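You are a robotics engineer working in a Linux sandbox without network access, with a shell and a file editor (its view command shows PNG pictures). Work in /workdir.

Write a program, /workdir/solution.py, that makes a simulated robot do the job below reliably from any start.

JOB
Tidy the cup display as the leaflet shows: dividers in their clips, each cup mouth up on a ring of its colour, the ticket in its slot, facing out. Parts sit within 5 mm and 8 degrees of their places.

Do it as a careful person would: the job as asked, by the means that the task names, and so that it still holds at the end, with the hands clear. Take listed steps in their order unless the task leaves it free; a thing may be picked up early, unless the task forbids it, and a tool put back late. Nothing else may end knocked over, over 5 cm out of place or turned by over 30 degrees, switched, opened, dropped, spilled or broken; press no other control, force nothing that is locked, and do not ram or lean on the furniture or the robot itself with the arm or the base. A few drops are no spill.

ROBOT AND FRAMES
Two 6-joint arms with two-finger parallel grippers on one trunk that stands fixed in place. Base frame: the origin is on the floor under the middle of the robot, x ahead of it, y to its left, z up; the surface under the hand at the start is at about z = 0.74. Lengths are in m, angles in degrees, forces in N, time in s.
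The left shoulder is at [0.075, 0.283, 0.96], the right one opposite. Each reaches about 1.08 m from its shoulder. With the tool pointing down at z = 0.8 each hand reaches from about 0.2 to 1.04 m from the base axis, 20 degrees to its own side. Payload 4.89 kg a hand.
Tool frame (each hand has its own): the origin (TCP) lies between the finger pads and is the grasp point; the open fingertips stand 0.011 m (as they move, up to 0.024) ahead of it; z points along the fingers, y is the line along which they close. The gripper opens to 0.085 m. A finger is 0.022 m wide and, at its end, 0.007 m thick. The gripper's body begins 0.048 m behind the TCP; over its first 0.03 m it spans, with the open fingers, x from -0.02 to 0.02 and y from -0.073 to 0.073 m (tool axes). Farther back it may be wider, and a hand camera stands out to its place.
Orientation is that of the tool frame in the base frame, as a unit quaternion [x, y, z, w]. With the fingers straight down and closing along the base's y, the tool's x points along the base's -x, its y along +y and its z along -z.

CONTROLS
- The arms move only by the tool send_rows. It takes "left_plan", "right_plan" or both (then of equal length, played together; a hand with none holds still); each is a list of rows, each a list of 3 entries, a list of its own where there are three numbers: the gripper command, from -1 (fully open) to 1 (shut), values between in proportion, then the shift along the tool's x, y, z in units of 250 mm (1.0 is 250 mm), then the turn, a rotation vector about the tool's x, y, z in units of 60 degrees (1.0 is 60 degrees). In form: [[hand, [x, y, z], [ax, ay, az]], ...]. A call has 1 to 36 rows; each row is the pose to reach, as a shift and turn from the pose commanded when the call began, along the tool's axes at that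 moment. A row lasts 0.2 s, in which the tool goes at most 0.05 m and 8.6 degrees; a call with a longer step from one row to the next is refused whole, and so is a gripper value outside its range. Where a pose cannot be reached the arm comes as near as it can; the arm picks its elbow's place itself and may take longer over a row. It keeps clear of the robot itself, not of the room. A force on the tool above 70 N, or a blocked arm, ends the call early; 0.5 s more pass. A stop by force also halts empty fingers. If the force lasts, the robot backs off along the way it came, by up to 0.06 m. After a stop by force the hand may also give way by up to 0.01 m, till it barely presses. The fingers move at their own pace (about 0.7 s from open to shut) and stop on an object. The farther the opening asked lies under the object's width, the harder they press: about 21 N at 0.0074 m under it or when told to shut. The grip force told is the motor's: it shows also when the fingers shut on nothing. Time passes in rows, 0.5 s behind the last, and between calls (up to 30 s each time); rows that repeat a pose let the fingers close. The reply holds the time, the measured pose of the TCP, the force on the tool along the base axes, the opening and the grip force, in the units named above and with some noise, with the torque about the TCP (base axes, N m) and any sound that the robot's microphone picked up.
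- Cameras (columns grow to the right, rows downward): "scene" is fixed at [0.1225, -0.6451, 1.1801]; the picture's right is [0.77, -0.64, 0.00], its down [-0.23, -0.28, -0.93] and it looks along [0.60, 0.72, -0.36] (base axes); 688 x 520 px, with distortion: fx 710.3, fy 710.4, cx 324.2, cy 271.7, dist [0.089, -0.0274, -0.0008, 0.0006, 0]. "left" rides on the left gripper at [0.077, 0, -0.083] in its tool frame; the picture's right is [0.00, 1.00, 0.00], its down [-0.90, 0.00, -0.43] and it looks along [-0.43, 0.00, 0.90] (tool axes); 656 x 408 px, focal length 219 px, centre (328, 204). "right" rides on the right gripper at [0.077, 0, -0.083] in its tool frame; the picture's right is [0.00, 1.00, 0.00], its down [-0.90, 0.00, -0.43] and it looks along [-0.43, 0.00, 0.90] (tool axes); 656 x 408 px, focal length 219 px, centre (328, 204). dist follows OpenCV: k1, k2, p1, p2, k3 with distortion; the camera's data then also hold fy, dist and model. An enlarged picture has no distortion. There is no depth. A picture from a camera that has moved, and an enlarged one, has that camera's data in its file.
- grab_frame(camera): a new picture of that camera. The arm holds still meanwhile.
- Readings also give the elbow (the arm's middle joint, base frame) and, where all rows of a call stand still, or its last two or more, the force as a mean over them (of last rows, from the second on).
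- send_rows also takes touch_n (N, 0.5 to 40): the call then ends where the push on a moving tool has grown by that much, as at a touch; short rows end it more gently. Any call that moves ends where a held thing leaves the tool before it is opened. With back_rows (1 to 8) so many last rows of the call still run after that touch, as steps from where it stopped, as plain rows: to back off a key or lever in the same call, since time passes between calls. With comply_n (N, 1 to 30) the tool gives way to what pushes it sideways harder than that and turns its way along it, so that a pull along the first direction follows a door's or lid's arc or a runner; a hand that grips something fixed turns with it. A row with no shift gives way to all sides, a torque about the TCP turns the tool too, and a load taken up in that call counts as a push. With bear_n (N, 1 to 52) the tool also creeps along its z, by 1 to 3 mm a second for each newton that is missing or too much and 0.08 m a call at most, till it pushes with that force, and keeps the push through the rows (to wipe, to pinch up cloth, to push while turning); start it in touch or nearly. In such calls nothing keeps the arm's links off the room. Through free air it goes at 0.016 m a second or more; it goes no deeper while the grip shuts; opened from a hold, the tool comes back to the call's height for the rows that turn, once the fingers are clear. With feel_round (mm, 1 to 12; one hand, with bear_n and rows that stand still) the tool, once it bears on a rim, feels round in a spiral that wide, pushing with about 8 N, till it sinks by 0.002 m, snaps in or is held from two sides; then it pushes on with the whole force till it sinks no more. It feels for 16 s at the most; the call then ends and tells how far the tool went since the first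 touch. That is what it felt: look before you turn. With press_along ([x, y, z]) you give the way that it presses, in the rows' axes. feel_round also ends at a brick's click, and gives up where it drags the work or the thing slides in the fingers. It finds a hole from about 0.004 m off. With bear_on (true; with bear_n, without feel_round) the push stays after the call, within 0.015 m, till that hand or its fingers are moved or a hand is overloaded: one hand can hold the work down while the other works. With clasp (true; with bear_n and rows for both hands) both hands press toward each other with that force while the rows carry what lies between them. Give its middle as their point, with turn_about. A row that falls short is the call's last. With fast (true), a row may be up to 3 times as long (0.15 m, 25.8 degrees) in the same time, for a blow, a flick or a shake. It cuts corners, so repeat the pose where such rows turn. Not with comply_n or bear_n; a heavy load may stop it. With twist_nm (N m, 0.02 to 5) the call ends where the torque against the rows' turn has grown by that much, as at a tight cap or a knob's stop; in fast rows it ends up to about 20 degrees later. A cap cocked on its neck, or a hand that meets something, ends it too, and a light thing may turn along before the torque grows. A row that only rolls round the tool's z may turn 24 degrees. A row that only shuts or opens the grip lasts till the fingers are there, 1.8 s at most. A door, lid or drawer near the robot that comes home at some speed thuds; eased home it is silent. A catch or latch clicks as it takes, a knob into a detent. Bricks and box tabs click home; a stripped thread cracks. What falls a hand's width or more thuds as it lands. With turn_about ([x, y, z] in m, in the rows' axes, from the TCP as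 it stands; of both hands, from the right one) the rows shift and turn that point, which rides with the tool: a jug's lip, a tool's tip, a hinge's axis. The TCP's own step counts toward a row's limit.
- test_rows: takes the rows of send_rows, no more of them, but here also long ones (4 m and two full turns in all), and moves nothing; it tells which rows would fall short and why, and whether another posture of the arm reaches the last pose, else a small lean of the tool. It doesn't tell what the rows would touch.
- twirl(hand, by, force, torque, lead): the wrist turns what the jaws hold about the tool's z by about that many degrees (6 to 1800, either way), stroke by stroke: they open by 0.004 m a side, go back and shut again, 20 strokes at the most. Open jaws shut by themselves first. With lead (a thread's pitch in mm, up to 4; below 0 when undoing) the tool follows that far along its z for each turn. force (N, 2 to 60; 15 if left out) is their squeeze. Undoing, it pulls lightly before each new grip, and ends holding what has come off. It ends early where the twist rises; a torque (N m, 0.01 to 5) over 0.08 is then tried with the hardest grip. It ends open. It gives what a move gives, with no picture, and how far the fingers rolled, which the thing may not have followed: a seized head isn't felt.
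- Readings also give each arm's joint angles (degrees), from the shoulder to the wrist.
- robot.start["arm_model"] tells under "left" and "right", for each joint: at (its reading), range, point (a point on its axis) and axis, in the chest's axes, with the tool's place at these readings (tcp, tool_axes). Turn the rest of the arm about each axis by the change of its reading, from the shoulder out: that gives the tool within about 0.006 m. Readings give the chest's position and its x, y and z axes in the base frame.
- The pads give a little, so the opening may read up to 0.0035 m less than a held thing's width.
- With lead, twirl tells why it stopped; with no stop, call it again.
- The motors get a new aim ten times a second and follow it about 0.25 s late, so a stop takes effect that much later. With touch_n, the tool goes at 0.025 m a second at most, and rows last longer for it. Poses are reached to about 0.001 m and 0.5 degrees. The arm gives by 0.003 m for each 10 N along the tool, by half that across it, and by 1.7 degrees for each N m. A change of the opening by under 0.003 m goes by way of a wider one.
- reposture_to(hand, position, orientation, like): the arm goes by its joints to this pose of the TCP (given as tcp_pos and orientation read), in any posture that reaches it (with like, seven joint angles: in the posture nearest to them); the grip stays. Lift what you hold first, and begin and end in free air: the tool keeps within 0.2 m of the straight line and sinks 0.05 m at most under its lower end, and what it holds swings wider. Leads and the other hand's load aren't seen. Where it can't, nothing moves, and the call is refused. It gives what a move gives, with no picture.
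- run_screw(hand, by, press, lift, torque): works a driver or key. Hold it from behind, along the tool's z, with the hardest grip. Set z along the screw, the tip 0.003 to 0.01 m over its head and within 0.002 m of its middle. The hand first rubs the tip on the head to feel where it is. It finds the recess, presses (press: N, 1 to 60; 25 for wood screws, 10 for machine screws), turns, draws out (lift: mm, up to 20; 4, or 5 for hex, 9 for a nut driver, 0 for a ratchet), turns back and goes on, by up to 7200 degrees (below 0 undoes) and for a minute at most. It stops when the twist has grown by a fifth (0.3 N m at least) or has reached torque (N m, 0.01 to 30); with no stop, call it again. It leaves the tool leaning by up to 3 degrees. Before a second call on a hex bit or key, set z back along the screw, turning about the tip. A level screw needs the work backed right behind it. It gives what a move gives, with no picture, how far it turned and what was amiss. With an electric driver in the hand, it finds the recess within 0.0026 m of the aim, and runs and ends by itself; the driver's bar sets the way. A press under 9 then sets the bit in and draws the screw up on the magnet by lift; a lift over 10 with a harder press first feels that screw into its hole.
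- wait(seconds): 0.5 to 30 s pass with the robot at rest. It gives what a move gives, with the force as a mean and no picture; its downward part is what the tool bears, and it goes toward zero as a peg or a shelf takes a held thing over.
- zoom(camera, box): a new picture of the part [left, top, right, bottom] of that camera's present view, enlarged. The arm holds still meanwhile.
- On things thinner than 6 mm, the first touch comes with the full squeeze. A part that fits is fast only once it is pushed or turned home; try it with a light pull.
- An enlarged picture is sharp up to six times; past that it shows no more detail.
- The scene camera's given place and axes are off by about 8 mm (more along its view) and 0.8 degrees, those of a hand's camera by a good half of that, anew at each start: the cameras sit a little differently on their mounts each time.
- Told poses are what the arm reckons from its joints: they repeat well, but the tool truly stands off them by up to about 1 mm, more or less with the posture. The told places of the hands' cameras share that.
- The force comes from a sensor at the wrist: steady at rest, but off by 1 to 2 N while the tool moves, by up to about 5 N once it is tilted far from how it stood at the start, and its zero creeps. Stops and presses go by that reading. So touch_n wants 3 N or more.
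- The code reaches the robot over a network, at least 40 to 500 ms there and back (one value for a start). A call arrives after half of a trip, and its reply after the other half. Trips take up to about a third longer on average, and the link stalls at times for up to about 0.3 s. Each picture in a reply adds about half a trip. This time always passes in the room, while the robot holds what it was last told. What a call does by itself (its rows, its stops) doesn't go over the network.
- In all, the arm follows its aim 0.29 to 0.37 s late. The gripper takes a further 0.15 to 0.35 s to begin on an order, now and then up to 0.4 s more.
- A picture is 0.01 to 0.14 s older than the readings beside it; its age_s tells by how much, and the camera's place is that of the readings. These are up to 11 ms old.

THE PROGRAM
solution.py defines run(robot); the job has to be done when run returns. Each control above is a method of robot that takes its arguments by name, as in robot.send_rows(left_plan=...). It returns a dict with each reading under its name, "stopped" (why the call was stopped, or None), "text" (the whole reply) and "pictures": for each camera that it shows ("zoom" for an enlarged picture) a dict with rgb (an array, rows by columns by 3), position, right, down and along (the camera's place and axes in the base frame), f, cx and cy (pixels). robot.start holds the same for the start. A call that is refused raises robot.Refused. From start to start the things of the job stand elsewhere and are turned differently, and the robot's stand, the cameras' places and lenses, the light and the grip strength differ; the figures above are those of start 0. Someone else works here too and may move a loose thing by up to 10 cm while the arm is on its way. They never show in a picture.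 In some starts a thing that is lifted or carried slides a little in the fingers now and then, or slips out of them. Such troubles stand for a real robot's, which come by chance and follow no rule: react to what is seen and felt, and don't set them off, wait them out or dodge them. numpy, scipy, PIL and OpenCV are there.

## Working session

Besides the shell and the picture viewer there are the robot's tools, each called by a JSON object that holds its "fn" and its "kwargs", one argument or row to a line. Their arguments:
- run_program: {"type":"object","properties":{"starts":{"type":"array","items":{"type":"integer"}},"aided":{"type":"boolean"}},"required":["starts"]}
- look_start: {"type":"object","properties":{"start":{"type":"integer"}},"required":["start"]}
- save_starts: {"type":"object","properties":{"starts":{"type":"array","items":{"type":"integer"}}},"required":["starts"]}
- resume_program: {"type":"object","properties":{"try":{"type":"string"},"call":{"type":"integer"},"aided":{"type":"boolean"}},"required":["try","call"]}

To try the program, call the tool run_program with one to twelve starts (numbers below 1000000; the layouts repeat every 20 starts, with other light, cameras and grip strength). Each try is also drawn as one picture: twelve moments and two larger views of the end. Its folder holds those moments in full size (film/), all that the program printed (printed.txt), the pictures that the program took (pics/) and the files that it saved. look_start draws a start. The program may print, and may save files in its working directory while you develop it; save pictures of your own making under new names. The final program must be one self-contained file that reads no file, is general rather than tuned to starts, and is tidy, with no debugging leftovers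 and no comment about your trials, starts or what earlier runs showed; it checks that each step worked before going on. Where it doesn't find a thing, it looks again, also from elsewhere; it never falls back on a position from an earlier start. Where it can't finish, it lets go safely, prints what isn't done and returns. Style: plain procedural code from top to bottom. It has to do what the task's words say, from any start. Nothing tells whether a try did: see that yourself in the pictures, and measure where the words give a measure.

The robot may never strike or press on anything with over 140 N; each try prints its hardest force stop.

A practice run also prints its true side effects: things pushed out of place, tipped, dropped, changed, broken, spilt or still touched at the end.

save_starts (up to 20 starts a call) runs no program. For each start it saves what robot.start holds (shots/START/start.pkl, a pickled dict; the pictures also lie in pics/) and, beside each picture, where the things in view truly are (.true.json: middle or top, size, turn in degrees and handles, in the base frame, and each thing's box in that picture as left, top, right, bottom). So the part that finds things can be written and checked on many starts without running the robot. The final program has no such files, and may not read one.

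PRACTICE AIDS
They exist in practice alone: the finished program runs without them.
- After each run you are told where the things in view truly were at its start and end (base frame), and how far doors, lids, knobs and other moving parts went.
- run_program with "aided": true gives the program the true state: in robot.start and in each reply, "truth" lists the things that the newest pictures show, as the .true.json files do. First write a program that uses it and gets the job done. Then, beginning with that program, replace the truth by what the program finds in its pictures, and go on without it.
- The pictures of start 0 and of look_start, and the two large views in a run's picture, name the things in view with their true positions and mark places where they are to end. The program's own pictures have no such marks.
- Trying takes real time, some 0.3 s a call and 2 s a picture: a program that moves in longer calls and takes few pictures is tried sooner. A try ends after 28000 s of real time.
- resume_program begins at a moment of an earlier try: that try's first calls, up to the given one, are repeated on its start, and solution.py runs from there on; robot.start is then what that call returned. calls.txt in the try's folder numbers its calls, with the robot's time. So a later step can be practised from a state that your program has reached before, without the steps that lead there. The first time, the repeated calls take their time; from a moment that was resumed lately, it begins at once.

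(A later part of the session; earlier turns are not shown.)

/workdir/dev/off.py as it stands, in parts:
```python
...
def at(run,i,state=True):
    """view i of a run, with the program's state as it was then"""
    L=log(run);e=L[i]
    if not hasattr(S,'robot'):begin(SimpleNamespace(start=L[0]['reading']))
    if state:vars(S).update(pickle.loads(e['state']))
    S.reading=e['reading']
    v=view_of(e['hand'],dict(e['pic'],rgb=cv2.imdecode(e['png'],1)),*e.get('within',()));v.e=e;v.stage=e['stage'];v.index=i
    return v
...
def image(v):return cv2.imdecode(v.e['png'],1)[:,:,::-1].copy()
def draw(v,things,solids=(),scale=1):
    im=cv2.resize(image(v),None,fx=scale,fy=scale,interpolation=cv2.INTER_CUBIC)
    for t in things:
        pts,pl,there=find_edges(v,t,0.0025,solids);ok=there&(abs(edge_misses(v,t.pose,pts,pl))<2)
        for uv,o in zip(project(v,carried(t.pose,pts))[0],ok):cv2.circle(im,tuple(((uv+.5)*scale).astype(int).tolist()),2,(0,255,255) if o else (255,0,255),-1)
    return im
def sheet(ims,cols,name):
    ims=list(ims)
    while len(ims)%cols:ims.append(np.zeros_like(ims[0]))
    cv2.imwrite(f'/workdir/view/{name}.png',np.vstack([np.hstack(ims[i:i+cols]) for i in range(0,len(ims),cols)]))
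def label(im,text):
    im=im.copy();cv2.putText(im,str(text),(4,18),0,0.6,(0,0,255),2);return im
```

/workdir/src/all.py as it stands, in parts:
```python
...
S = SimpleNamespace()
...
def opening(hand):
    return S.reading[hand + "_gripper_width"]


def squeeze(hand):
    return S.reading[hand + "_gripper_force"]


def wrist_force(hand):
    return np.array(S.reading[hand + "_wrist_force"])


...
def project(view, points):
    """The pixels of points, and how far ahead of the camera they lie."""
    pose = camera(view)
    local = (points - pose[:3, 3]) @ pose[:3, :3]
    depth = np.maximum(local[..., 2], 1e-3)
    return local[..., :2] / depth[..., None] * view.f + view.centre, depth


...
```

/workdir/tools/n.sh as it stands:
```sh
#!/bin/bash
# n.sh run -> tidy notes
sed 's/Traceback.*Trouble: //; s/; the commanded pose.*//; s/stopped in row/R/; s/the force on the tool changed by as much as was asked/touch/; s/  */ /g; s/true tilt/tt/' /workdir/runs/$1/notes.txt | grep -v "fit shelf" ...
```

View /workdir/runs/032_start110/film.png

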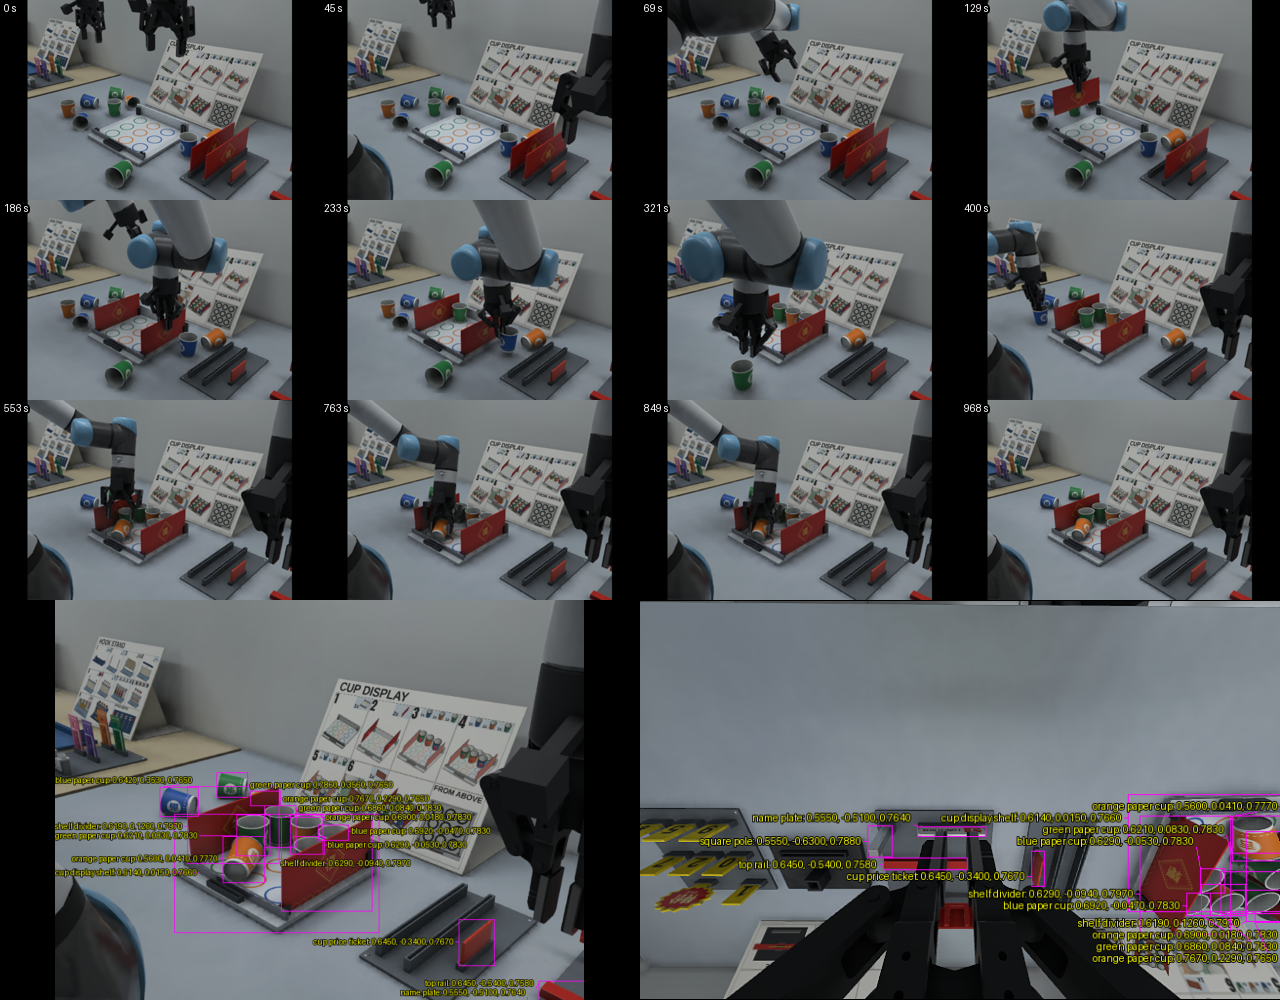

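```bash
cd /workdir; tools/n.sh 032_start110 200 | grep -A4 "c271 v73 t536\] == \|c319 v85 t635\] ==" ; for r in 100 104; do echo "## $r"; tools/n.sh 032_start$r 190 | grep -B3 "TROUBLE" | grep -v "STOCK\|^--"; done; cd dev; cat > t21.py <<'E'
from off import *
ims=[]
for i in (74,75,86,87,98,99):
    v=at('032_start110',i); print(i,opening(v.hand),squeeze(v.hand),wrist_force(v.hand),S.width, S.holding and (S.holding.grip.span,S.holding.grip.open))
    ims.append(label(image(v),i))
sheet(ims,2,'a')
E
python3 t21.py
```

```text
[c271 v73 t536] == TAKE orange cup left lean 67 final 0 goal [ 0.38 -0.036 0.772] tilt 0 score -8.1 at [554.3 34.6 777.1] tilt 83.0 | err [ 0.3 -0.4 0.1] tt 83 yaw -63.0
[c274 v74 t551] fit cup seen 0.88/76 moved [0.2 1.3 0. ] 0.3
[c293 v74 t578] !! R 1 (left hand): the held thing left the tool
[c294 v75 t579] fit cup seen 0.11/46 moved [1.3 0.5 1.5] 3.0
[c294 v75 t579] TROUBLE the orange cup has left the fingers | 
--
[c319 v85 t635] == TAKE orange cup left lean 67 final 0 goal [ 0.38 -0.036 0.772] tilt 0 score -8.0 at [553.6 34.8 777.1] tilt 83.0 | err [-0.4 -0.2 0.1] tt 83 yaw -62.0
[c322 v86 t651] fit cup seen 0.86/77 moved [-0.2 1.7 0. ] 0.3
[c338 v87 t673] fit cup seen 0.24/66 moved [2.5 1.6 8.2] 9.5
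[c338 v87 t673] TROUBLE the orange cup has left the fingers | 
[c362 v97 t727] STOCK True 12 [('divider', [0.628, -0.094, 0.797], 0), ('divider', [0.619, 0.126, 0.797], 0), ('ticket', [0.645, -0.34, 0.766], 1), ('green cup', [0.621, 0.082, 0.784], 0), ('green cup
## 100
[c118 v42 t238] fit cup seen 0.90/91 moved [-0.2 0. 0. ] 0.0
[c122 v42 t244] gripped 0.0044 20.2 under 0
[c124 v42 t249] ## INJECT orange cup 8/17 [0.651 0.157 0.902]
[c127 v42 t253] TROUBLE the orange cup has left the fingers | 
[c225 v64 t420] fit cup seen 0.84/90 moved [-0.4 0.3 0. ] 0.0
[c229 v64 t427] gripped 0.0047 20.1 under 0
[c231 v64 t428] !! R 14 (left hand): the held thing left the tool
[c231 v64 t431] TROUBLE the green cup has left the fingers | 
[c405 v100 t714] fit cup seen 0.84/90 moved [-1.1 0.9 0. ] 0.0
[c409 v100 t721] gripped 0.0047 20.1 under 0
[c411 v100 t725] ## INJECT green cup 5/9 [0.599 0.135 0.904]
[c414 v100 t730] TROUBLE the green cup has left the fingers | 
[c438 v110 t779] == TAKE green cup left lean 100 final 0 goal [0.532 0.266 0.765] tilt 83 score -15.2 at [607. 188.5 771.5] tilt 96.7 | err [-0. 9.5 -0.5] tt 95 yaw 180.0
[c441 v111 t794] fit cup seen 0.56/36 moved [ 0.2 -0.3 0. ] 3.3
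[c453 v112 t808] fit cup seen 0.44/27 moved [-0.6 -0.7 -0.3] 0.7
[c453 v112 t808] TROUBLE the green cup has left the fingers | 
[c477 v122 t857] == TAKE green cup left lean 124 final 0 goal [0.532 0.266 0.765] tilt 83 score -15.5 at [606.4 191.2 771.3] tilt 97.2 | err [-1.6 9.2 0.3] tt 95 yaw -174.0
[c480 v123 t872] fit cup seen 0.46/35 moved [0.1 0.2 0. ] 2.3
[c492 v124 t887] fit cup seen 0.32/31 moved [-0.2 0.1 0.5] 1.4
[c492 v124 t887] TROUBLE the green cup has left the fingers | 
[c679 v162 t1181] fit ticket seen 1.00/40 moved [-0. -0.5 0. ] 0.2
[c683 v162 t1188] gripped 0.0039 19.3 under 0
[c685 v162 t1191] ## INJECT ticket 5/17 [ 0.615 -0.201 0.819]
[c688 v162 t1195] TROUBLE the ticket has left the fingers | 
[c736 v181 t1283] fit ticket seen 1.00/92 moved [-0.8 0. 0.2] 0.7
[c736 v181 t1283] done at [563.3 28.2 772.7] tilt 1.0 | err [-0.7 0.2 -0.3] tt 0 yaw -92.0 [0.5 1.4 0.2]
[c743 v184 t1298] TROUBLE NoneType: None | 
## 104
[c103 v39 t229] fit cup seen 0.88/90 moved [-0.3 0. 0. ] 0.0
[c107 v39 t236] gripped 0.0043 38.1 under 0
[c109 v39 t240] ## INJECT blue cup 3/8 [ 0.79 -0.148 0.904]
[c112 v39 t244] TROUBLE the blue cup has left the fingers | 
[c176 v56 t367] done at [814.1 -82.3 783.9] tilt 0.0 | err [-0.9 0.7 0.9] tt 0 yaw -169.0 [-0.8 0.8 0. ]
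[c176 v56 t367] == TAKE orange cup left lean 6 final 1 goal [ 0.814 -0.016 0.784] tilt 0 score -0.1 at [545.6 131. 771.9] tilt 0.0 | err [-0.4 1. 0.9] tt 0 yaw -88.0
[c179 v57 t378] fit cup seen 0.03/86 moved [ 5.7 -8.5 0. ] 0.0
[c179 v57 t378] TROUBLE the orange cup is not where it was | 
[c240 v80 t522] == TAKE green cup left lean 67 final 0 goal [0.512 0.166 0.772] tilt 0 score -7.6 at [876. 263.2 765.4] tilt 83.0 | err [-1. 1.2 0.4] tt 83 yaw -80.0
[c242 v81 t527] fit cup seen 0.62/96 moved [-0.2 -0.1 0. ] 0.0
[c258 v82 t549] fit cup seen 0.38/78 moved [-1. 1.5 2.4] 1.4
[c258 v82 t549] TROUBLE the green cup has left the fingers | 
[c365 v106 t757] == TAKE orange cup left lean 67 final 0 goal [0.612 0.216 0.772] tilt 0 score -8.8 at [811.4 167.2 765.4] tilt 83.0 | err [-0.6 0.2 0.4] tt 83 yaw -18.0
[c367 v107 t763] fit cup seen 0.70/77 moved [-0.5 -0.8 0. ] 0.6
[c383 v108 t785] fit cup seen 0.18/44 moved [-0.7 -1.8 2.5] 5.4
[c383 v108 t785] TROUBLE the orange cup has left the fingers | 
[c407 v118 t839] == TAKE orange cup left lean 67 final 0 goal [0.612 0.216 0.772] tilt 0 score -7.7 at [810. 163. 765.4] tilt 83.0 | err [ 0. -0. 0.4] tt 83 yaw -18.0
[c410 v119 t856] fit cup seen 0.76/68 moved [-1.4 -0.5 0. ] 0.1
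[c426 v120 t878] fit cup seen 0.14/43 moved [-0.7 -2.4 2.1] 9.4
[c426 v120 t878] TROUBLE the orange cup has left the fingers | 
[c450 v130 t931] == TAKE orange cup left lean 67 final 0 goal [0.612 0.216 0.772] tilt 0 score -8.0 at [807.4 159. 765.4] tilt 83.0 | err [-0.6 1. 0.4] tt 83 yaw -18.0
[c453 v131 t947] fit cup seen 0.90/58 moved [-0.7 -1.3 0. ] 0.4
[c465 v132 t964] fit cup seen 0.05/76 moved [0.7 1.7 1.6] 0.6
[c465 v132 t964] TROUBLE the orange cup has left the fingers | 
[c489 v142 t1017] == TAKE orange cup right lean 67 final 0 goal [0.512 0.016 0.772] tilt 0 score -11.1 at [806.5 154.7 765.4] tilt 83.0 | err [-0.5 0.7 0.4] tt 83 yaw -20.0
[c491 v143 t1028] fit cup seen 0.93/41 moved [-0.3 0.3 0. ] 0.1
[c507 v144 t1049] fit cup seen 0.12/49 moved [-3.2 -6.6 -5.2] 2.7
[c507 v144 t1049] TROUBLE the orange cup has left the fingers | 
[c630 v170 t1262] fit cup seen 0.84/90 moved [ 0.4 -0.1 0. ] 0.0
[c634 v170 t1270] gripped 0.0043 38.6 under 0
[c636 v170 t1274] ## INJECT green cup 9/13 [0.654 0.006 0.842]
[c639 v170 t1278] TROUBLE the green cup has left the fingers | 
[c900 v222 t1723] fit ticket seen 1.00/38 moved [ 0. -0.5 -0. ] 0.2
[c904 v222 t1731] gripped 0.0039 37.8 under 0
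[c906 v222 t1734] ## INJECT ticket 3/17 [ 0.714 -0.297 0.818]
[c909 v222 t1738] TROUBLE the ticket has left the fingers | 
[c984 v245 t1891] fit ticket seen 0.98/114 moved [-1.2 -0.1 0.8] 0.4
[c984 v245 t1891] done at [623.5 -20.2 773.6] tilt 0.4 | err [-0.5 0.8 0.6] tt 0 yaw -89.0 [0. 1.1 0.1]
[c991 v248 t1908] TROUBLE NoneType: None | 
74 0.0677 0.0 [ 0.5 -0.1 -0.4] {'left': 0.067, 'right': 0.012} None
75 0.0512 1.2 [ 0.7  0.  -0.5] {'left': np.float64(0.0511730190386374), 'right': 0.012} (np.float64(0.0506730190386374), 0.067)
86 0.0672 0.2 [ 0.6  0.1 -0.4] {'left': 0.067, 'right': 0.012} None
87 0.0529 1.1 [ 0.6  0.  -0.6] {'left': np.float64(0.0521730190386374), 'right': 0.012} (np.float64(0.0506730190386374), 0.067)
98 0.0677 0.1 [ 0.4  0.1 -0.3] {'left': 0.067, 'right': 0.012} None
99 0.0517 1.2 [ 0.4  0.2 -0.5] {'left': np.float64(0.05132308664650379), 'right': 0.012} (np.float64(0.05082308664650379), 0.067)
```

View /workdir/view/a.png

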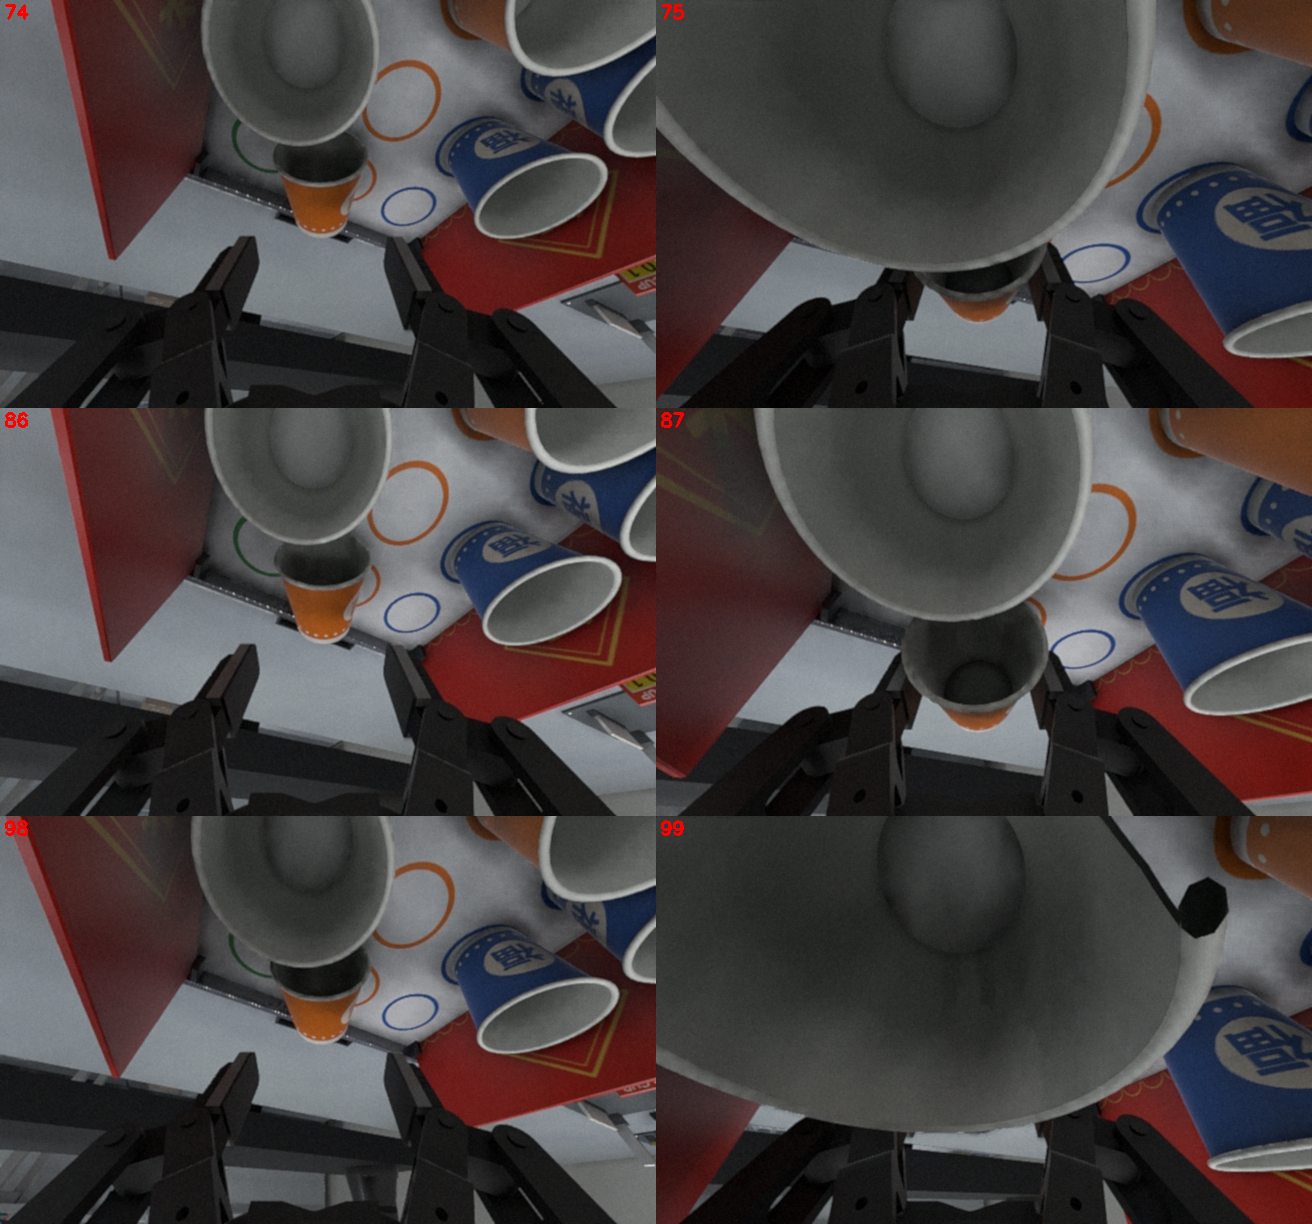

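```bash
cd /workdir/dev; cat > t21.py <<'E'
from off import *
ims=[]
for run,ii in (('032_start104',(82,108,120,132,144)),('032_start100',(111,112,124))):
  for i in ii:
    v=at(run,i); print(i,opening(v.hand),squeeze(v.hand),wrist_force(v.hand),S.width[v.hand], S.holding and (S.holding.grip.span,S.holding.grip.open))
    ims.append(label(draw(v,[S.holding.thing] if S.holding else []),f'{run[-3:]} {i}'))
sheet(ims,2,'a')
E
python3 t21.py
```

```text
82 0.0526 0.9 [ 0.7  0.5 -1.4] 0.0521730190386374 (np.float64(0.0506730190386374), 0.067)
108 0.0523 0.6 [ 0.4  0.5 -0.8] 0.0521730190386374 (np.float64(0.0506730190386374), 0.067)
120 0.0526 1.0 [ 0.7  0.3 -0.5] 0.0521730190386374 (np.float64(0.0506730190386374), 0.067)
132 0.053 1.0 [ 0.6  0.1 -0.6] 0.0531730190386374 (np.float64(0.0506730190386374), 0.067)
144 0.0523 1.0 [-1.1 -0.1  0. ] 0.0521730190386374 (np.float64(0.0506730190386374), 0.067)
111 0.0676 0.1 [-0.1  0.3  0. ] 0.067 None
112 0.0541 0.6 [-0.1 -0.5 -0.2] 0.053017256155483944 (np.float64(0.05051725615548394), 0.067)
124 0.0541 0.6 [-0.1  0.2 -0.3] 0.053436213311567185 (np.float64(0.05093621331156718), 0.067)
```

View /workdir/view/a.png

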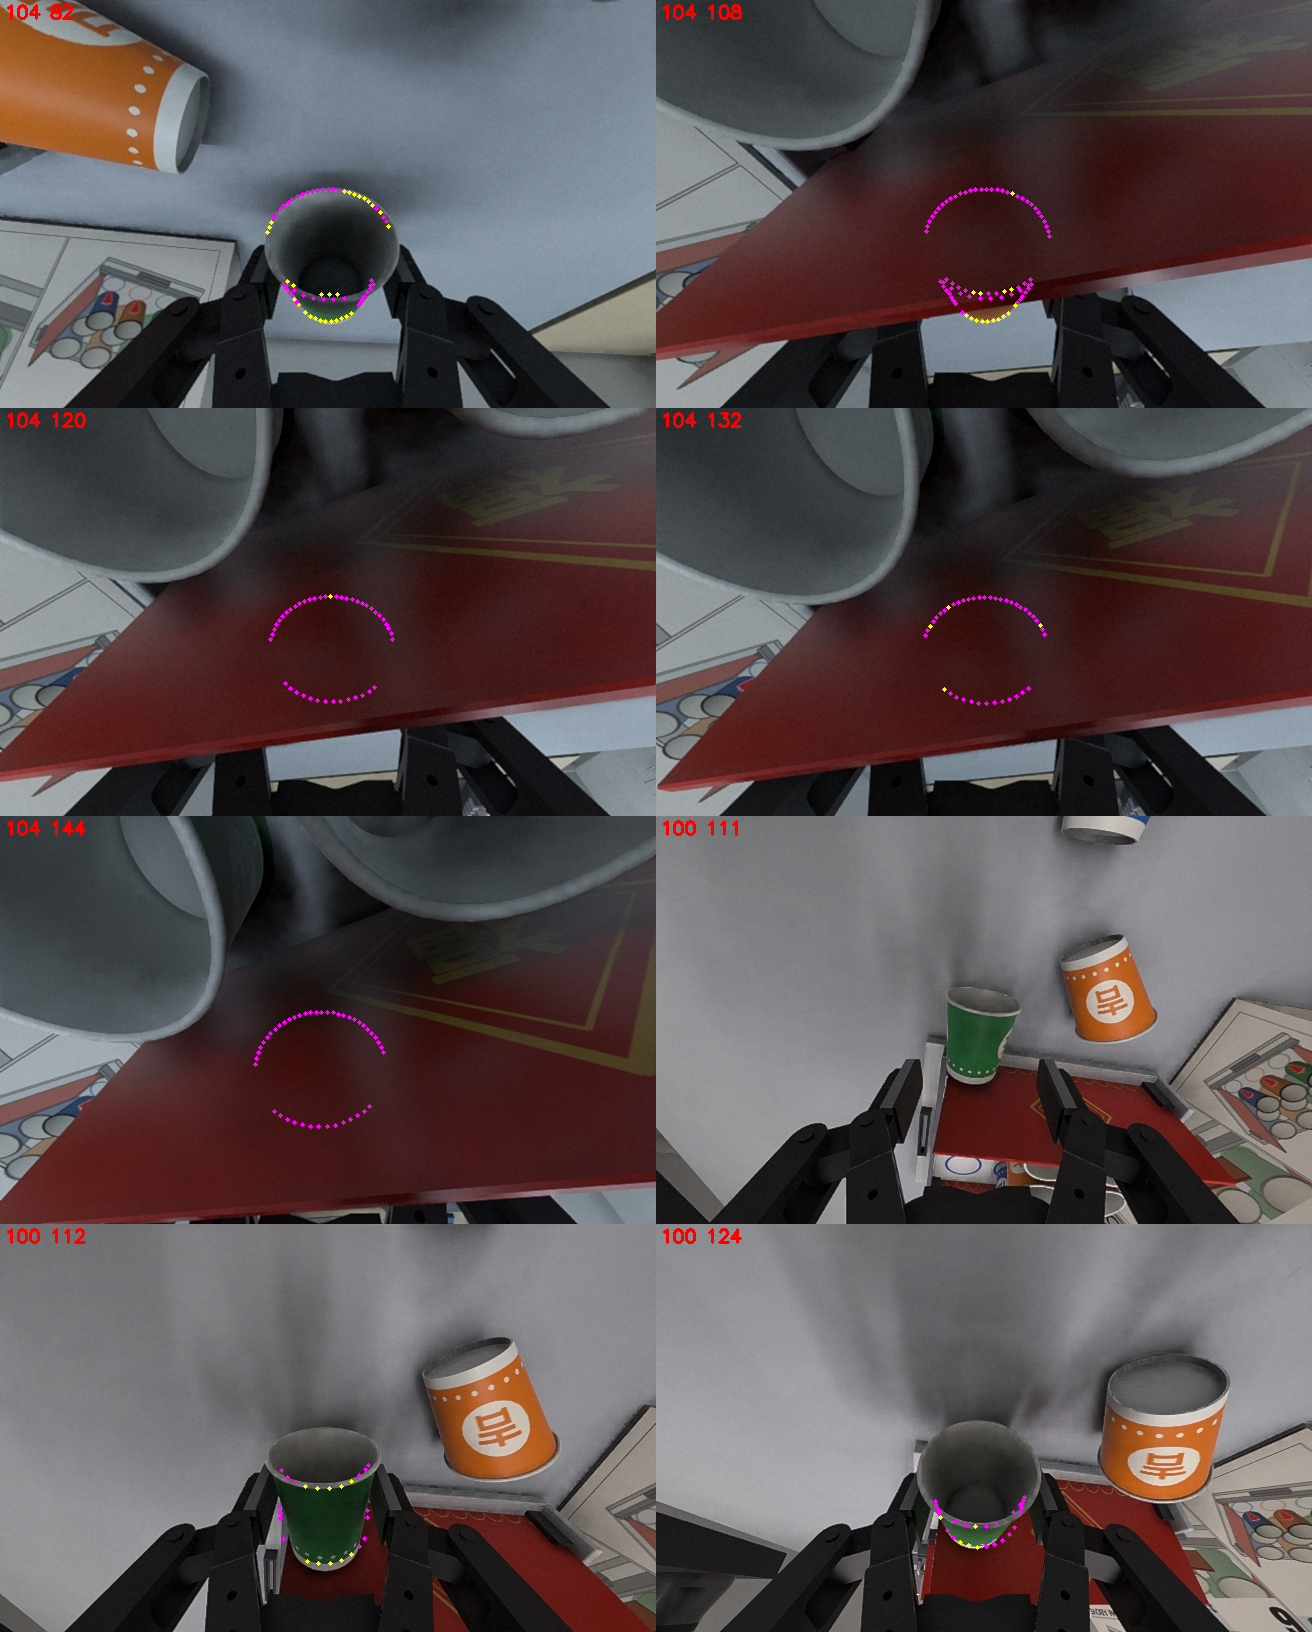

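```bash
cd /workdir; echo "## 102"; tools/n.sh 032_start102 210 | grep -v "fit cup" | awk '/INJECT ticket/{f=1} f' | grep -v "fit ticket" | head -70
```

```text
## 102
[c547 v132 t972] ## INJECT ticket 4/17 [ 0.61 -0.224 0.803]
[c550 v132 t976] TROUBLE the ticket has left the fingers | 
[c574 v142 t1024] STOCK True 12 [('divider', [0.644, -0.088, 0.797], 1), ('green cup', [0.664, 0.086, 0.783], 0), ('green cup', [0.597, 0.095, 0.783], 0), ('green cup', [0.73, 0.08, 0.783], 0), ('orange cup', [
[c578 v144 t1036] read False
[c578 v144 t1036] == PICKUP ticket right slant 0 open 0.079 shut 0.061000000000000006 [-0. 15. -0.] toollean 0 score -11.4 prop None at [ 595.6 -199.7 741.8] tilt 90.0 | err [-0.4 0.3 -0.2] tt 90 yaw 179.0
[c583 v145 t1045] reached right [-0. 0.3 -0.2] [-0.1 -0.1 -0.7] at [ 595.6 -199.8 741.8] tilt 90.0 | err [-0.4 0.2 -0.2] tt 90 yaw 179.0
[c593 v145 t1057] lifted 0.0699 27.4 [ 0.4 -0.5 -1.1]
[c599 v147 t1068] read True
[c600 v147 t1073] studied hold [ -0.1 -15.2 0.7] lean 88 at [ 460.3 119.8 1140.4] tilt 156.8 | err [ 0.3 -0.2 -0.6] tt 158 yaw -22.0
[c608 v149 t1094] reached left [ 0.1 -0.5 -0.5] [-0.5 -1. -0.1] at [ 580.2 -118.9 1038.9] tilt 37.0 | err [ 0.2 0.1 -1.1] tt 40 yaw -151.0
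[c609 v149 t1096] back_off right 0.0699 27.1 [-1.7 0.1 -2.6] | other 0.0045 24.8 [-0.4 0.1 0.1]
[c613 v149 t1105] handed left hold [-0.2 0. 27.6] lean 0 0.0039 24.3 [ 0.1 -0.9 -0.6]
[c618 v151 t1113] held (True,) 0.0039 24.5 at [535. 31.3 823.9] tilt 0.5 | err [-1. -0.7 0.9] tt 1 yaw -96.0
[c621 v153 t1115] held (True,) 0.0039 24.1 at [534.7 34.2 795.2] tilt 2.3 | err [-0.3 0.2 2.2] tt 1 yaw -96.0
[c623 v153 t1117] !! R 1 (left hand): touch
[c626 v155 t1120] held (True,) 0.0039 24.6 at [535.2 32.8 795.6] tilt 1.1 | err [-0.8 -0.2 2.6] tt 1 yaw -96.0
[c628 v155 t1122] !! R 1 (left hand): touch
[c631 v157 t1125] held (True,) 0.0039 23.8 at [534.9 33.5 793.7] tilt 2.0 | err [-0.1 0.5 1.7] tt 1 yaw -96.0
[c633 v157 t1127] !! R 1 (left hand): touch
[c636 v159 t1130] held (True,) 0.0039 24.4 at [535.2 35.3 794.7] tilt 0.8 | err [0.2 0.3 0.7] tt 1 yaw -96.0
[c639 v161 t1131] held (True,) 0.0039 24.0 at [533.6 31.6 796. ] tilt 1.4 | err [-0.4 -0.4 2. ] tt 2 yaw -97.0
[c641 v161 t1133] !! R 1 (left hand): touch
[c644 v163 t1136] held (True,) 0.0039 24.0 at [534.1 31.5 794.7] tilt 0.5 | err [-0.9 -0.5 1.7] tt 0 yaw -96.0
[c647 v165 t1137] held (True,) 0.0039 24.1 at [534.7 36. 794.7] tilt 0.4 | err [-0.3 -0. 1.7] tt 0 yaw -97.0
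[c649 v165 t1139] !! R 1 (left hand): touch
[c652 v167 t1142] held (True,) 0.0039 23.6 at [534.8 36.3 794.8] tilt 0.5 | err [-0.2 0.3 1.8] tt 1 yaw -97.0
[c655 v169 t1143] held (True,) 0.0039 24.4 at [533.5 31.1 795. ] tilt 0.4 | err [-0.5 0.1 2. ] tt 1 yaw -96.0
[c657 v169 t1145] !! R 1 (left hand): touch
[c660 v171 t1148] held (True,) 0.0039 24.0 at [533.4 30.9 794.7] tilt 0.9 | err [-0.6 -0.1 1.7] tt 0 yaw -97.0
[c663 v173 t1149] held (True,) 0.0039 24.8 at [534.4 37.2 794.1] tilt 1.2 | err [-0.6 0.2 1.1] tt 1 yaw -96.0
[c665 v173 t1151] !! R 1 (left hand): touch
[c668 v175 t1154] held (True,) 0.0039 23.8 at [534.4 37.6 795.8] tilt 2.1 | err [-0.6 -0.4 1.8] tt 3 yaw -96.0
[c671 v177 t1155] held (True,) 0.0039 24.2 at [534.2 29.5 794.8] tilt 0.4 | err [ 0.2 -0.5 1.8] tt 1 yaw -96.0
[c673 v177 t1157] !! R 1 (left hand): touch
[c674 v177 t1159] TROUBLE the ticket does not go in | 
[c675 v177 t1159] !! R 1 (left hand): touch
[c701 v187 t1217] STOCK True 12 [('divider', [0.644, -0.088, 0.797], 1), ('green cup', [0.664, 0.086, 0.783], 0), ('green cup', [0.597, 0.095, 0.783], 0), ('green cup', [0.73, 0.08, 0.783], 0), ('orange cup', [
[c706 v189 t1236] read True
[c706 v189 t1236] == TAKE ticket left lean 0 final 1 goal [0.534 0.033 0.773] tilt 0 score -5.8 at [532.5 30.2 776.9] tilt 8.8 | err [-1.5 -0.8 -1.1] tt 9 yaw -96.0
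[c712 v190 t1246] gripped 0.0039 24.3 under 0
[c717 v192 t1253] held (True,) 0.0039 24.0 at [535. 33.1 825. ] tilt 0.3 | err [-1. -0.9 1. ] tt 1 yaw -96.0
[c720 v194 t1255] held (True,) 0.0039 24.2 at [534.3 34.2 796.4] tilt 1.4 | err [-0.7 0.2 3.4] tt 1 yaw -96.0
[c722 v194 t1256] !! R 1 (left hand): touch
[c725 v196 t1259] held (True,) 0.0039 24.4 at [534.9 32.6 797.4] tilt 1.5 | err [-1.1 -0.4 4.4] tt 2 yaw -96.0
[c727 v196 t1261] !! R 1 (left hand): touch
[c730 v198 t1263] held (True,) 0.0039 24.3 at [535.6 33.6 793.9] tilt 0.5 | err [-0.4 -0.4 3.9] tt 3 yaw -96.0
[c732 v198 t1265] !! R 1 (left hand): touch
[c735 v200 t1268] held (True,) 0.0039 24.8 at [535.2 34.8 793.6] tilt 3.8 | err [-0.8 0.8 2.6] tt 3 yaw -96.0
[c738 v202 t1270] held (True,) 0.0039 24.4 at [534.1 32.1 795.1] tilt 1.0 | err [-0.9 0.1 3.1] tt 1 yaw -96.0
[c740 v202 t1271] !! R 1 (left hand): touch
[c743 v204 t1274] held (True,) 0.0039 24.7 at [535.1 30.6 797.6] tilt 1.0 | err [-0.9 -0.4 3.6] tt 0 yaw -97.0
[c746 v206 t1276] held (True,) 0.0039 24.1 at [534.3 35.8 793.4] tilt 0.6 | err [-0.7 -0.2 2.4] tt 1 yaw -96.0
[c748 v206 t1277] !! R 1 (left hand): touch
[c751 v208 t1280] held (True,) 0.0039 24.2 at [535.2 36.7 794.6] tilt 0.7 | err [-0.8 -0.3 2.6] tt 1 yaw -97.0
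[c754 v210 t1282] held (True,) 0.0039 24.6 at [533.5 30.2 794.7] tilt 1.2 | err [-0.5 0.2 2.7] tt 2 yaw -96.0
[c756 v210 t1284] !! R 1 (left hand): touch
[c759 v212 t1286] held (True,) 0.0039 24.4 at [533.9 30.2 795.6] tilt 0.1 | err [-0.1 0.2 2.6] tt 1 yaw -97.0
[c762 v214 t1288] held (True,) 0.0039 24.4 at [535.2 37.6 793.4] tilt 0.8 | err [0.2 0.6 1.4] tt 0 yaw -96.0
[c764 v214 t1290] !! R 1 (left hand): touch
[c767 v216 t1292] held (True,) 0.0039 24.3 at [535. 37.3 795.6] tilt 0.4 | err [-0. 0.3 2.6] tt 0 yaw -97.0
[c770 v218 t1294] held (True,) 0.0039 24.1 at [534.1 29.8 796.1] tilt 1.0 | err [-0.9 -0.2 3.1] tt 0 yaw -96.0
[c772 v218 t1296] !! R 1 (left hand): touch
[c773 v218 t1298] TROUBLE the ticket does not go in | 
[c778 v220 t1303] held (True,) 0.0039 24.2 at [533. 29.7 825.6] tilt 10.0 | err [-0. 0.7 1.6] tt 10 yaw -97.0
[c781 v222 t1304] held (True,) 0.0039 24.2 at [532.6 30.5 799.3] tilt 7.7 | err [-0.4 0.5 2.3] tt 9 yaw -97.0
[c783 v222 t1306] !! R 1 (left hand): touch
[c786 v224 t1309] held (True,) 0.0039 23.8 at [531.2 30.3 798.8] tilt 9.0 | err [-0.8 0.3 1.8] tt 10 yaw -97.0
[c788 v224 t1311] !! R 1 (left hand): touch
[c791 v226 t1314] held (True,) 0.0039 23.7 at [532.4 30.5 799.7] tilt 7.9 | err [-0.6 0.5 1.7] tt 9 yaw -97.0
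[c793 v226 t1315] !! R 1 (left hand): touch
```

```bash
cd /workdir; echo "## 107"; tools/n.sh 032_start107 210 | grep -v "fit cup" | awk '/INJECT ticket/{f=1} f' | grep -v "STOCK" | head -40;  echo "## 119"; tools/n.sh 032_start119 210 | grep -v "fit cup" | awk '/INJECT ticket/{f=1} f' | cut -c1-100| head -8
```

```text
## 107
## 119
[c650 v151 t1144] ## INJECT ticket 12/17 [ 0.706 -0.041 0.882]
[c651 v151 t1144] !! None ['heard: thud']
[c653 v151 t1148] TROUBLE the ticket has left the fingers | 
[c677 v161 t1198] STOCK False 11 [('divider', [0.591, 0.132, 0.797], 1), ('green cup', [0.599, -0.04
[c699 v171 t1247] STOCK False 11 [('divider', [0.591, 0.132, 0.797], 1), ('green cup', [0.599, -0.04
[c699 v171 t1247] TROUBLE a ticket is nowhere to be seen | 
[c721 v181 t1300] STOCK False 11 [('divider', [0.591, 0.132, 0.797], 1), ('green cup', [0.599, -0.04
[c743 v191 t1350] STOCK False 11 [('divider', [0.591, 0.132, 0.797], 1), ('green cup', [0.599, -0.04
```

View /workdir/runs/032_start119/film.png

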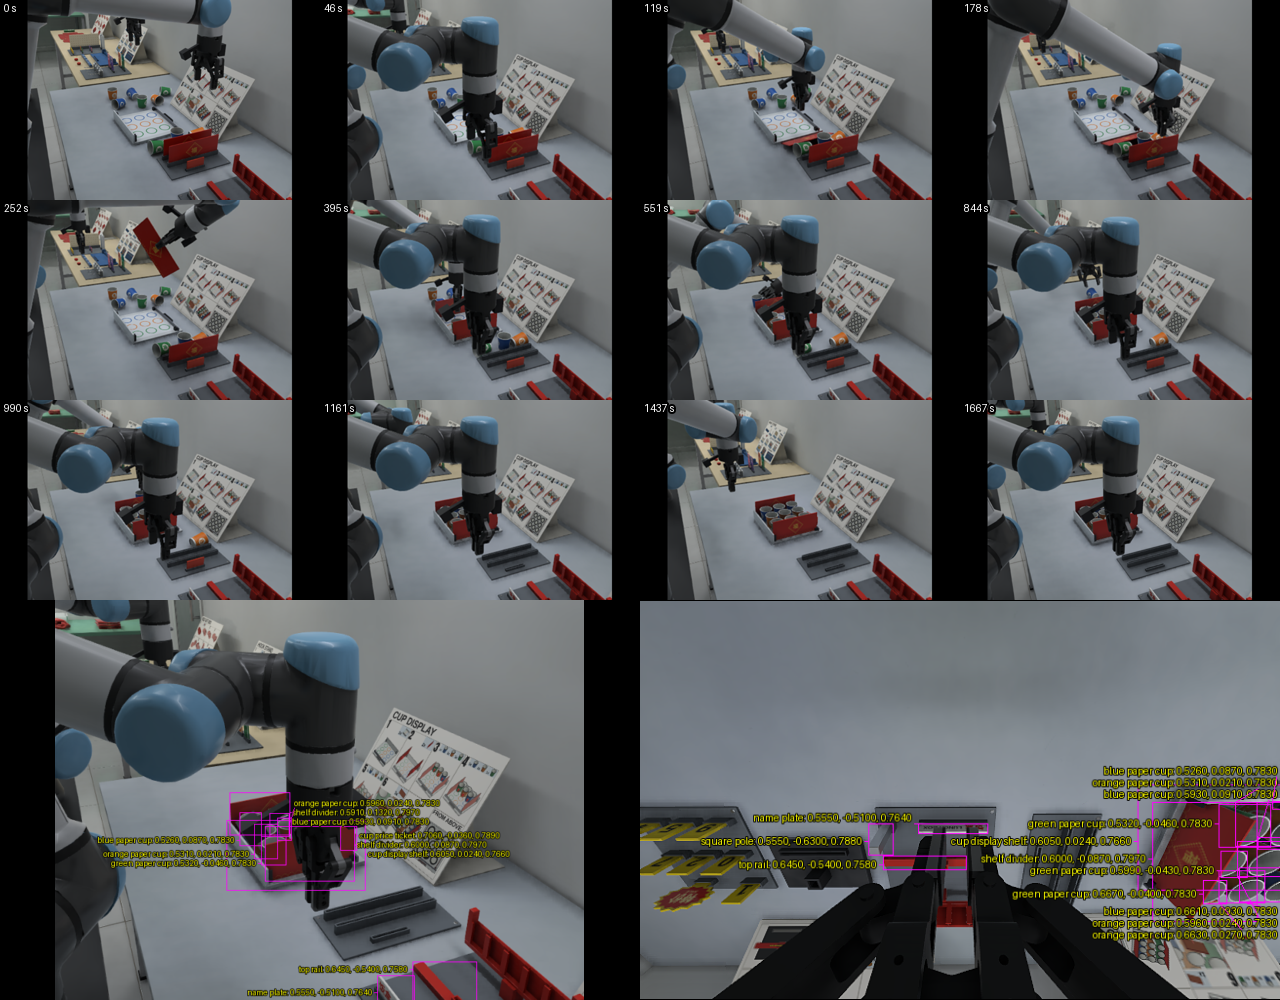

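```bash
cd /workdir; tools/n.sh 032_start107 210 | grep -v "fit cup" | awk '/TAKE ticket/{f=1} f' | grep -v "STOCK" | head -40; cd dev; cat > t21.py <<'E'
from off import *
ims=[]
P=np.array([0.706,-0.036,0.789])
for i in range(152,172):
    v=at('032_start119',i)
    if i==152: print([t for t in v.e['truth'] if 'ticket' in t['name']])
    uv,d=project(v,P); u,w=uv.round().astype(int)
    if 0<u<656 and 0<w<408:
        im=np.pad(image(v),((60,60),(60,60),(0,0)))[w:w+120,u:u+120]
        ims.append(label(cv2.resize(im,None,fx=2,fy=2,interpolation=cv2.INTER_CUBIC),i))
    if i==171: print([t for t in v.e['truth'] if 'ticket' in t['name']])
sheet(ims,5,'a')
E
python3 t21.py
```

```text
[c536 v128 t957] == TAKE ticket left lean 0 final 1 goal [0.565 0.226 0.773] tilt 0 score -6.0 at [ 645.2 -240.3 766.2] tilt 2.0 | err [ 0.2 -0.3 -0.8] tt 0 yaw -180.0
[c540 v129 t970] fit ticket seen 1.00/38 moved [-0. -0.4 0. ] 0.1
[c544 v129 t977] gripped 0.0038 36.1 under 0
[c546 v129 t978] !! R 11 (left hand): the held thing left the tool
[c546 v129 t981] TROUBLE the ticket has left the fingers | 
[c574 v141 t1041] fit ticket seen 0.86/152 moved [-0.6 -0.4 -0.7] 1.7
[c574 v141 t1041] fit ticket seen 0.82/152 moved [0.1 0.1 0. ] 0.2
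[c574 v141 t1041] read True
[c574 v141 t1041] == PICKUP ticket right slant 0 open 0.079 shut 0.061000000000000006 [ 0. 15. 0.] toollean 0 score -11.4 prop None at [624.5 -92.6 742.2] tilt 90.0 | err [ 0.5 -0.6 0.2] tt 90 yaw 172.0
[c576 v142 t1046] fit ticket seen 0.68/76 moved [0. 0.1 0. ] 0.0
[c578 v142 t1050] reached right [ 0.3 -0.5 -0.2] [ 0.5 -0.2 -0.3] at [624.5 -92.5 742.2] tilt 90.0 | err [ 0.5 -0.5 0.2] tt 90 yaw 172.0
[c588 v142 t1062] lifted 0.07 38.9 [-0.6 -0.5 -0.8]
[c590 v142 t1063] !! R 11 (right hand): the held thing left the tool
[c591 v142 t1066] TROUBLE the ticket has left the fingers | 
[c617 v154 t1124] fit ticket seen 1.00/68 moved [-0.4 1.5 -0.7] 4.2
[c617 v154 t1124] fit ticket seen 0.74/76 moved [-0. 0.1 0. ] 0.4
[c617 v154 t1124] read True
[c617 v154 t1124] == PICKUP ticket left slant 0 open 0.079 shut 0.061000000000000006 [ 0. 18. 7.] toollean 20 score -12.3 prop None at [598. -28.7 742.2] tilt 90.0 | err [-0. 1.3 0.2] tt 90 yaw 178.0
[c620 v155 t1136] fit ticket seen 0.74/76 moved [-0.1 0. 0. ] 0.0
[c622 v155 t1139] reached left [-0.2 0.3 -0.5] [-2.4 -0.2 0.6] at [597.9 -28.7 742.2] tilt 90.0 | err [-0.1 1.3 0.2] tt 90 yaw 178.0
[c632 v155 t1151] lifted 0.07 38.4 [-1.8 0.1 0.3]
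[c637 v157 t1160] fit ticket seen 1.00/126 moved [-0.1 -0.9 1.1] 1.4
[c637 v157 t1160] fit ticket seen 1.00/125 moved [-0.6 -2.1 3.4] 9.4
[c637 v157 t1160] fit ticket seen 1.00/125 moved [ 0.4 0.1 -1.4] 6.6
[c637 v157 t1160] fit ticket seen 1.00/125 moved [-1. -3.7 5.5] 17.4
[c637 v157 t1160] fit ticket seen 1.00/125 moved [ 1.1 0.7 -3.9] 14.5
[c638 v157 t1165] studied hold [-0. 18.5 6.4] lean 69 at [ 580.6 -120.1 1041.5] tilt 17.4 | err [ 0.6 0.9 -0.5] tt 17 yaw -168.0
[c643 v159 t1174] fit ticket seen 0.99/138 moved [ 0.6 -0. -1.2] 0.4
[c645 v159 t1178] reached right [-0.2 -0.5 0. ] [ 1.8 -0.1 0. ] at [ 580. -119.1 1038.7] tilt 38.2 | err [ 1. -0.1 -1.3] tt 40 yaw 122.0
[c646 v159 t1180] back_off left 0.07 38.5 [-0.1 -1.8 -1.9] | other 0.0038 35.6 [2.9 0.2 0.1]
[c650 v159 t1191] handed right hold [14.1 0. 26.8] lean 10 0.0038 35.4 [ 1.7 0.1 -0.5]
[c655 v161 t1199] fit ticket seen 1.00/105 moved [ 0.2 -0. 1.6] 0.1
[c655 v161 t1199] held (True,) 0.0038 36.2 at [565.3 225.8 839.8] tilt 0.1 | err [ 0.3 -0.2 0.8] tt 0 yaw 178.0
[c658 v163 t1201] fit ticket seen 1.00/72 moved [-0.4 0. 0. ] 0.3
[c658 v163 t1201] held (True,) 0.0038 35.7 at [564.9 226.7 796. ] tilt 0.3 | err [-0.1 -0.3 1. ] tt 0 yaw 178.0
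[c660 v163 t1203] !! R 1 (right hand): touch
[c660 v163 t1205] letgo 0.0038 36.0 [-0.5 -0.3 0.5] [0.3 0.3 0.4]
[c664 v165 t1209] fit ticket seen 0.95/79 moved [ 0.3 3.5 -1.1] 2.9
[c664 v165 t1209] done at [566. 229.8 772.5] tilt 2.7 | err [-0. 1.8 -0.5] tt 7 yaw 178.0 [ 0.5 3.8 -0.7]
[c671 v168 t1226] TROUBLE NoneType: None | 
[{'name': 'cup price ticket', 'centre': [0.706, -0.036, 0.789], 'size': [0.07, 0.004, 0.042], 'yaw': 107.0, 'tilt': 0, 'foot_top_z': [0.768, 0.81]}]
[{'name': 'cup price ticket', 'centre': [0.706, -0.036, 0.789], 'size': [0.07, 0.004, 0.042], 'yaw': 107.0, 'tilt': 0, 'foot_top_z': [0.768, 0.81]}]
```

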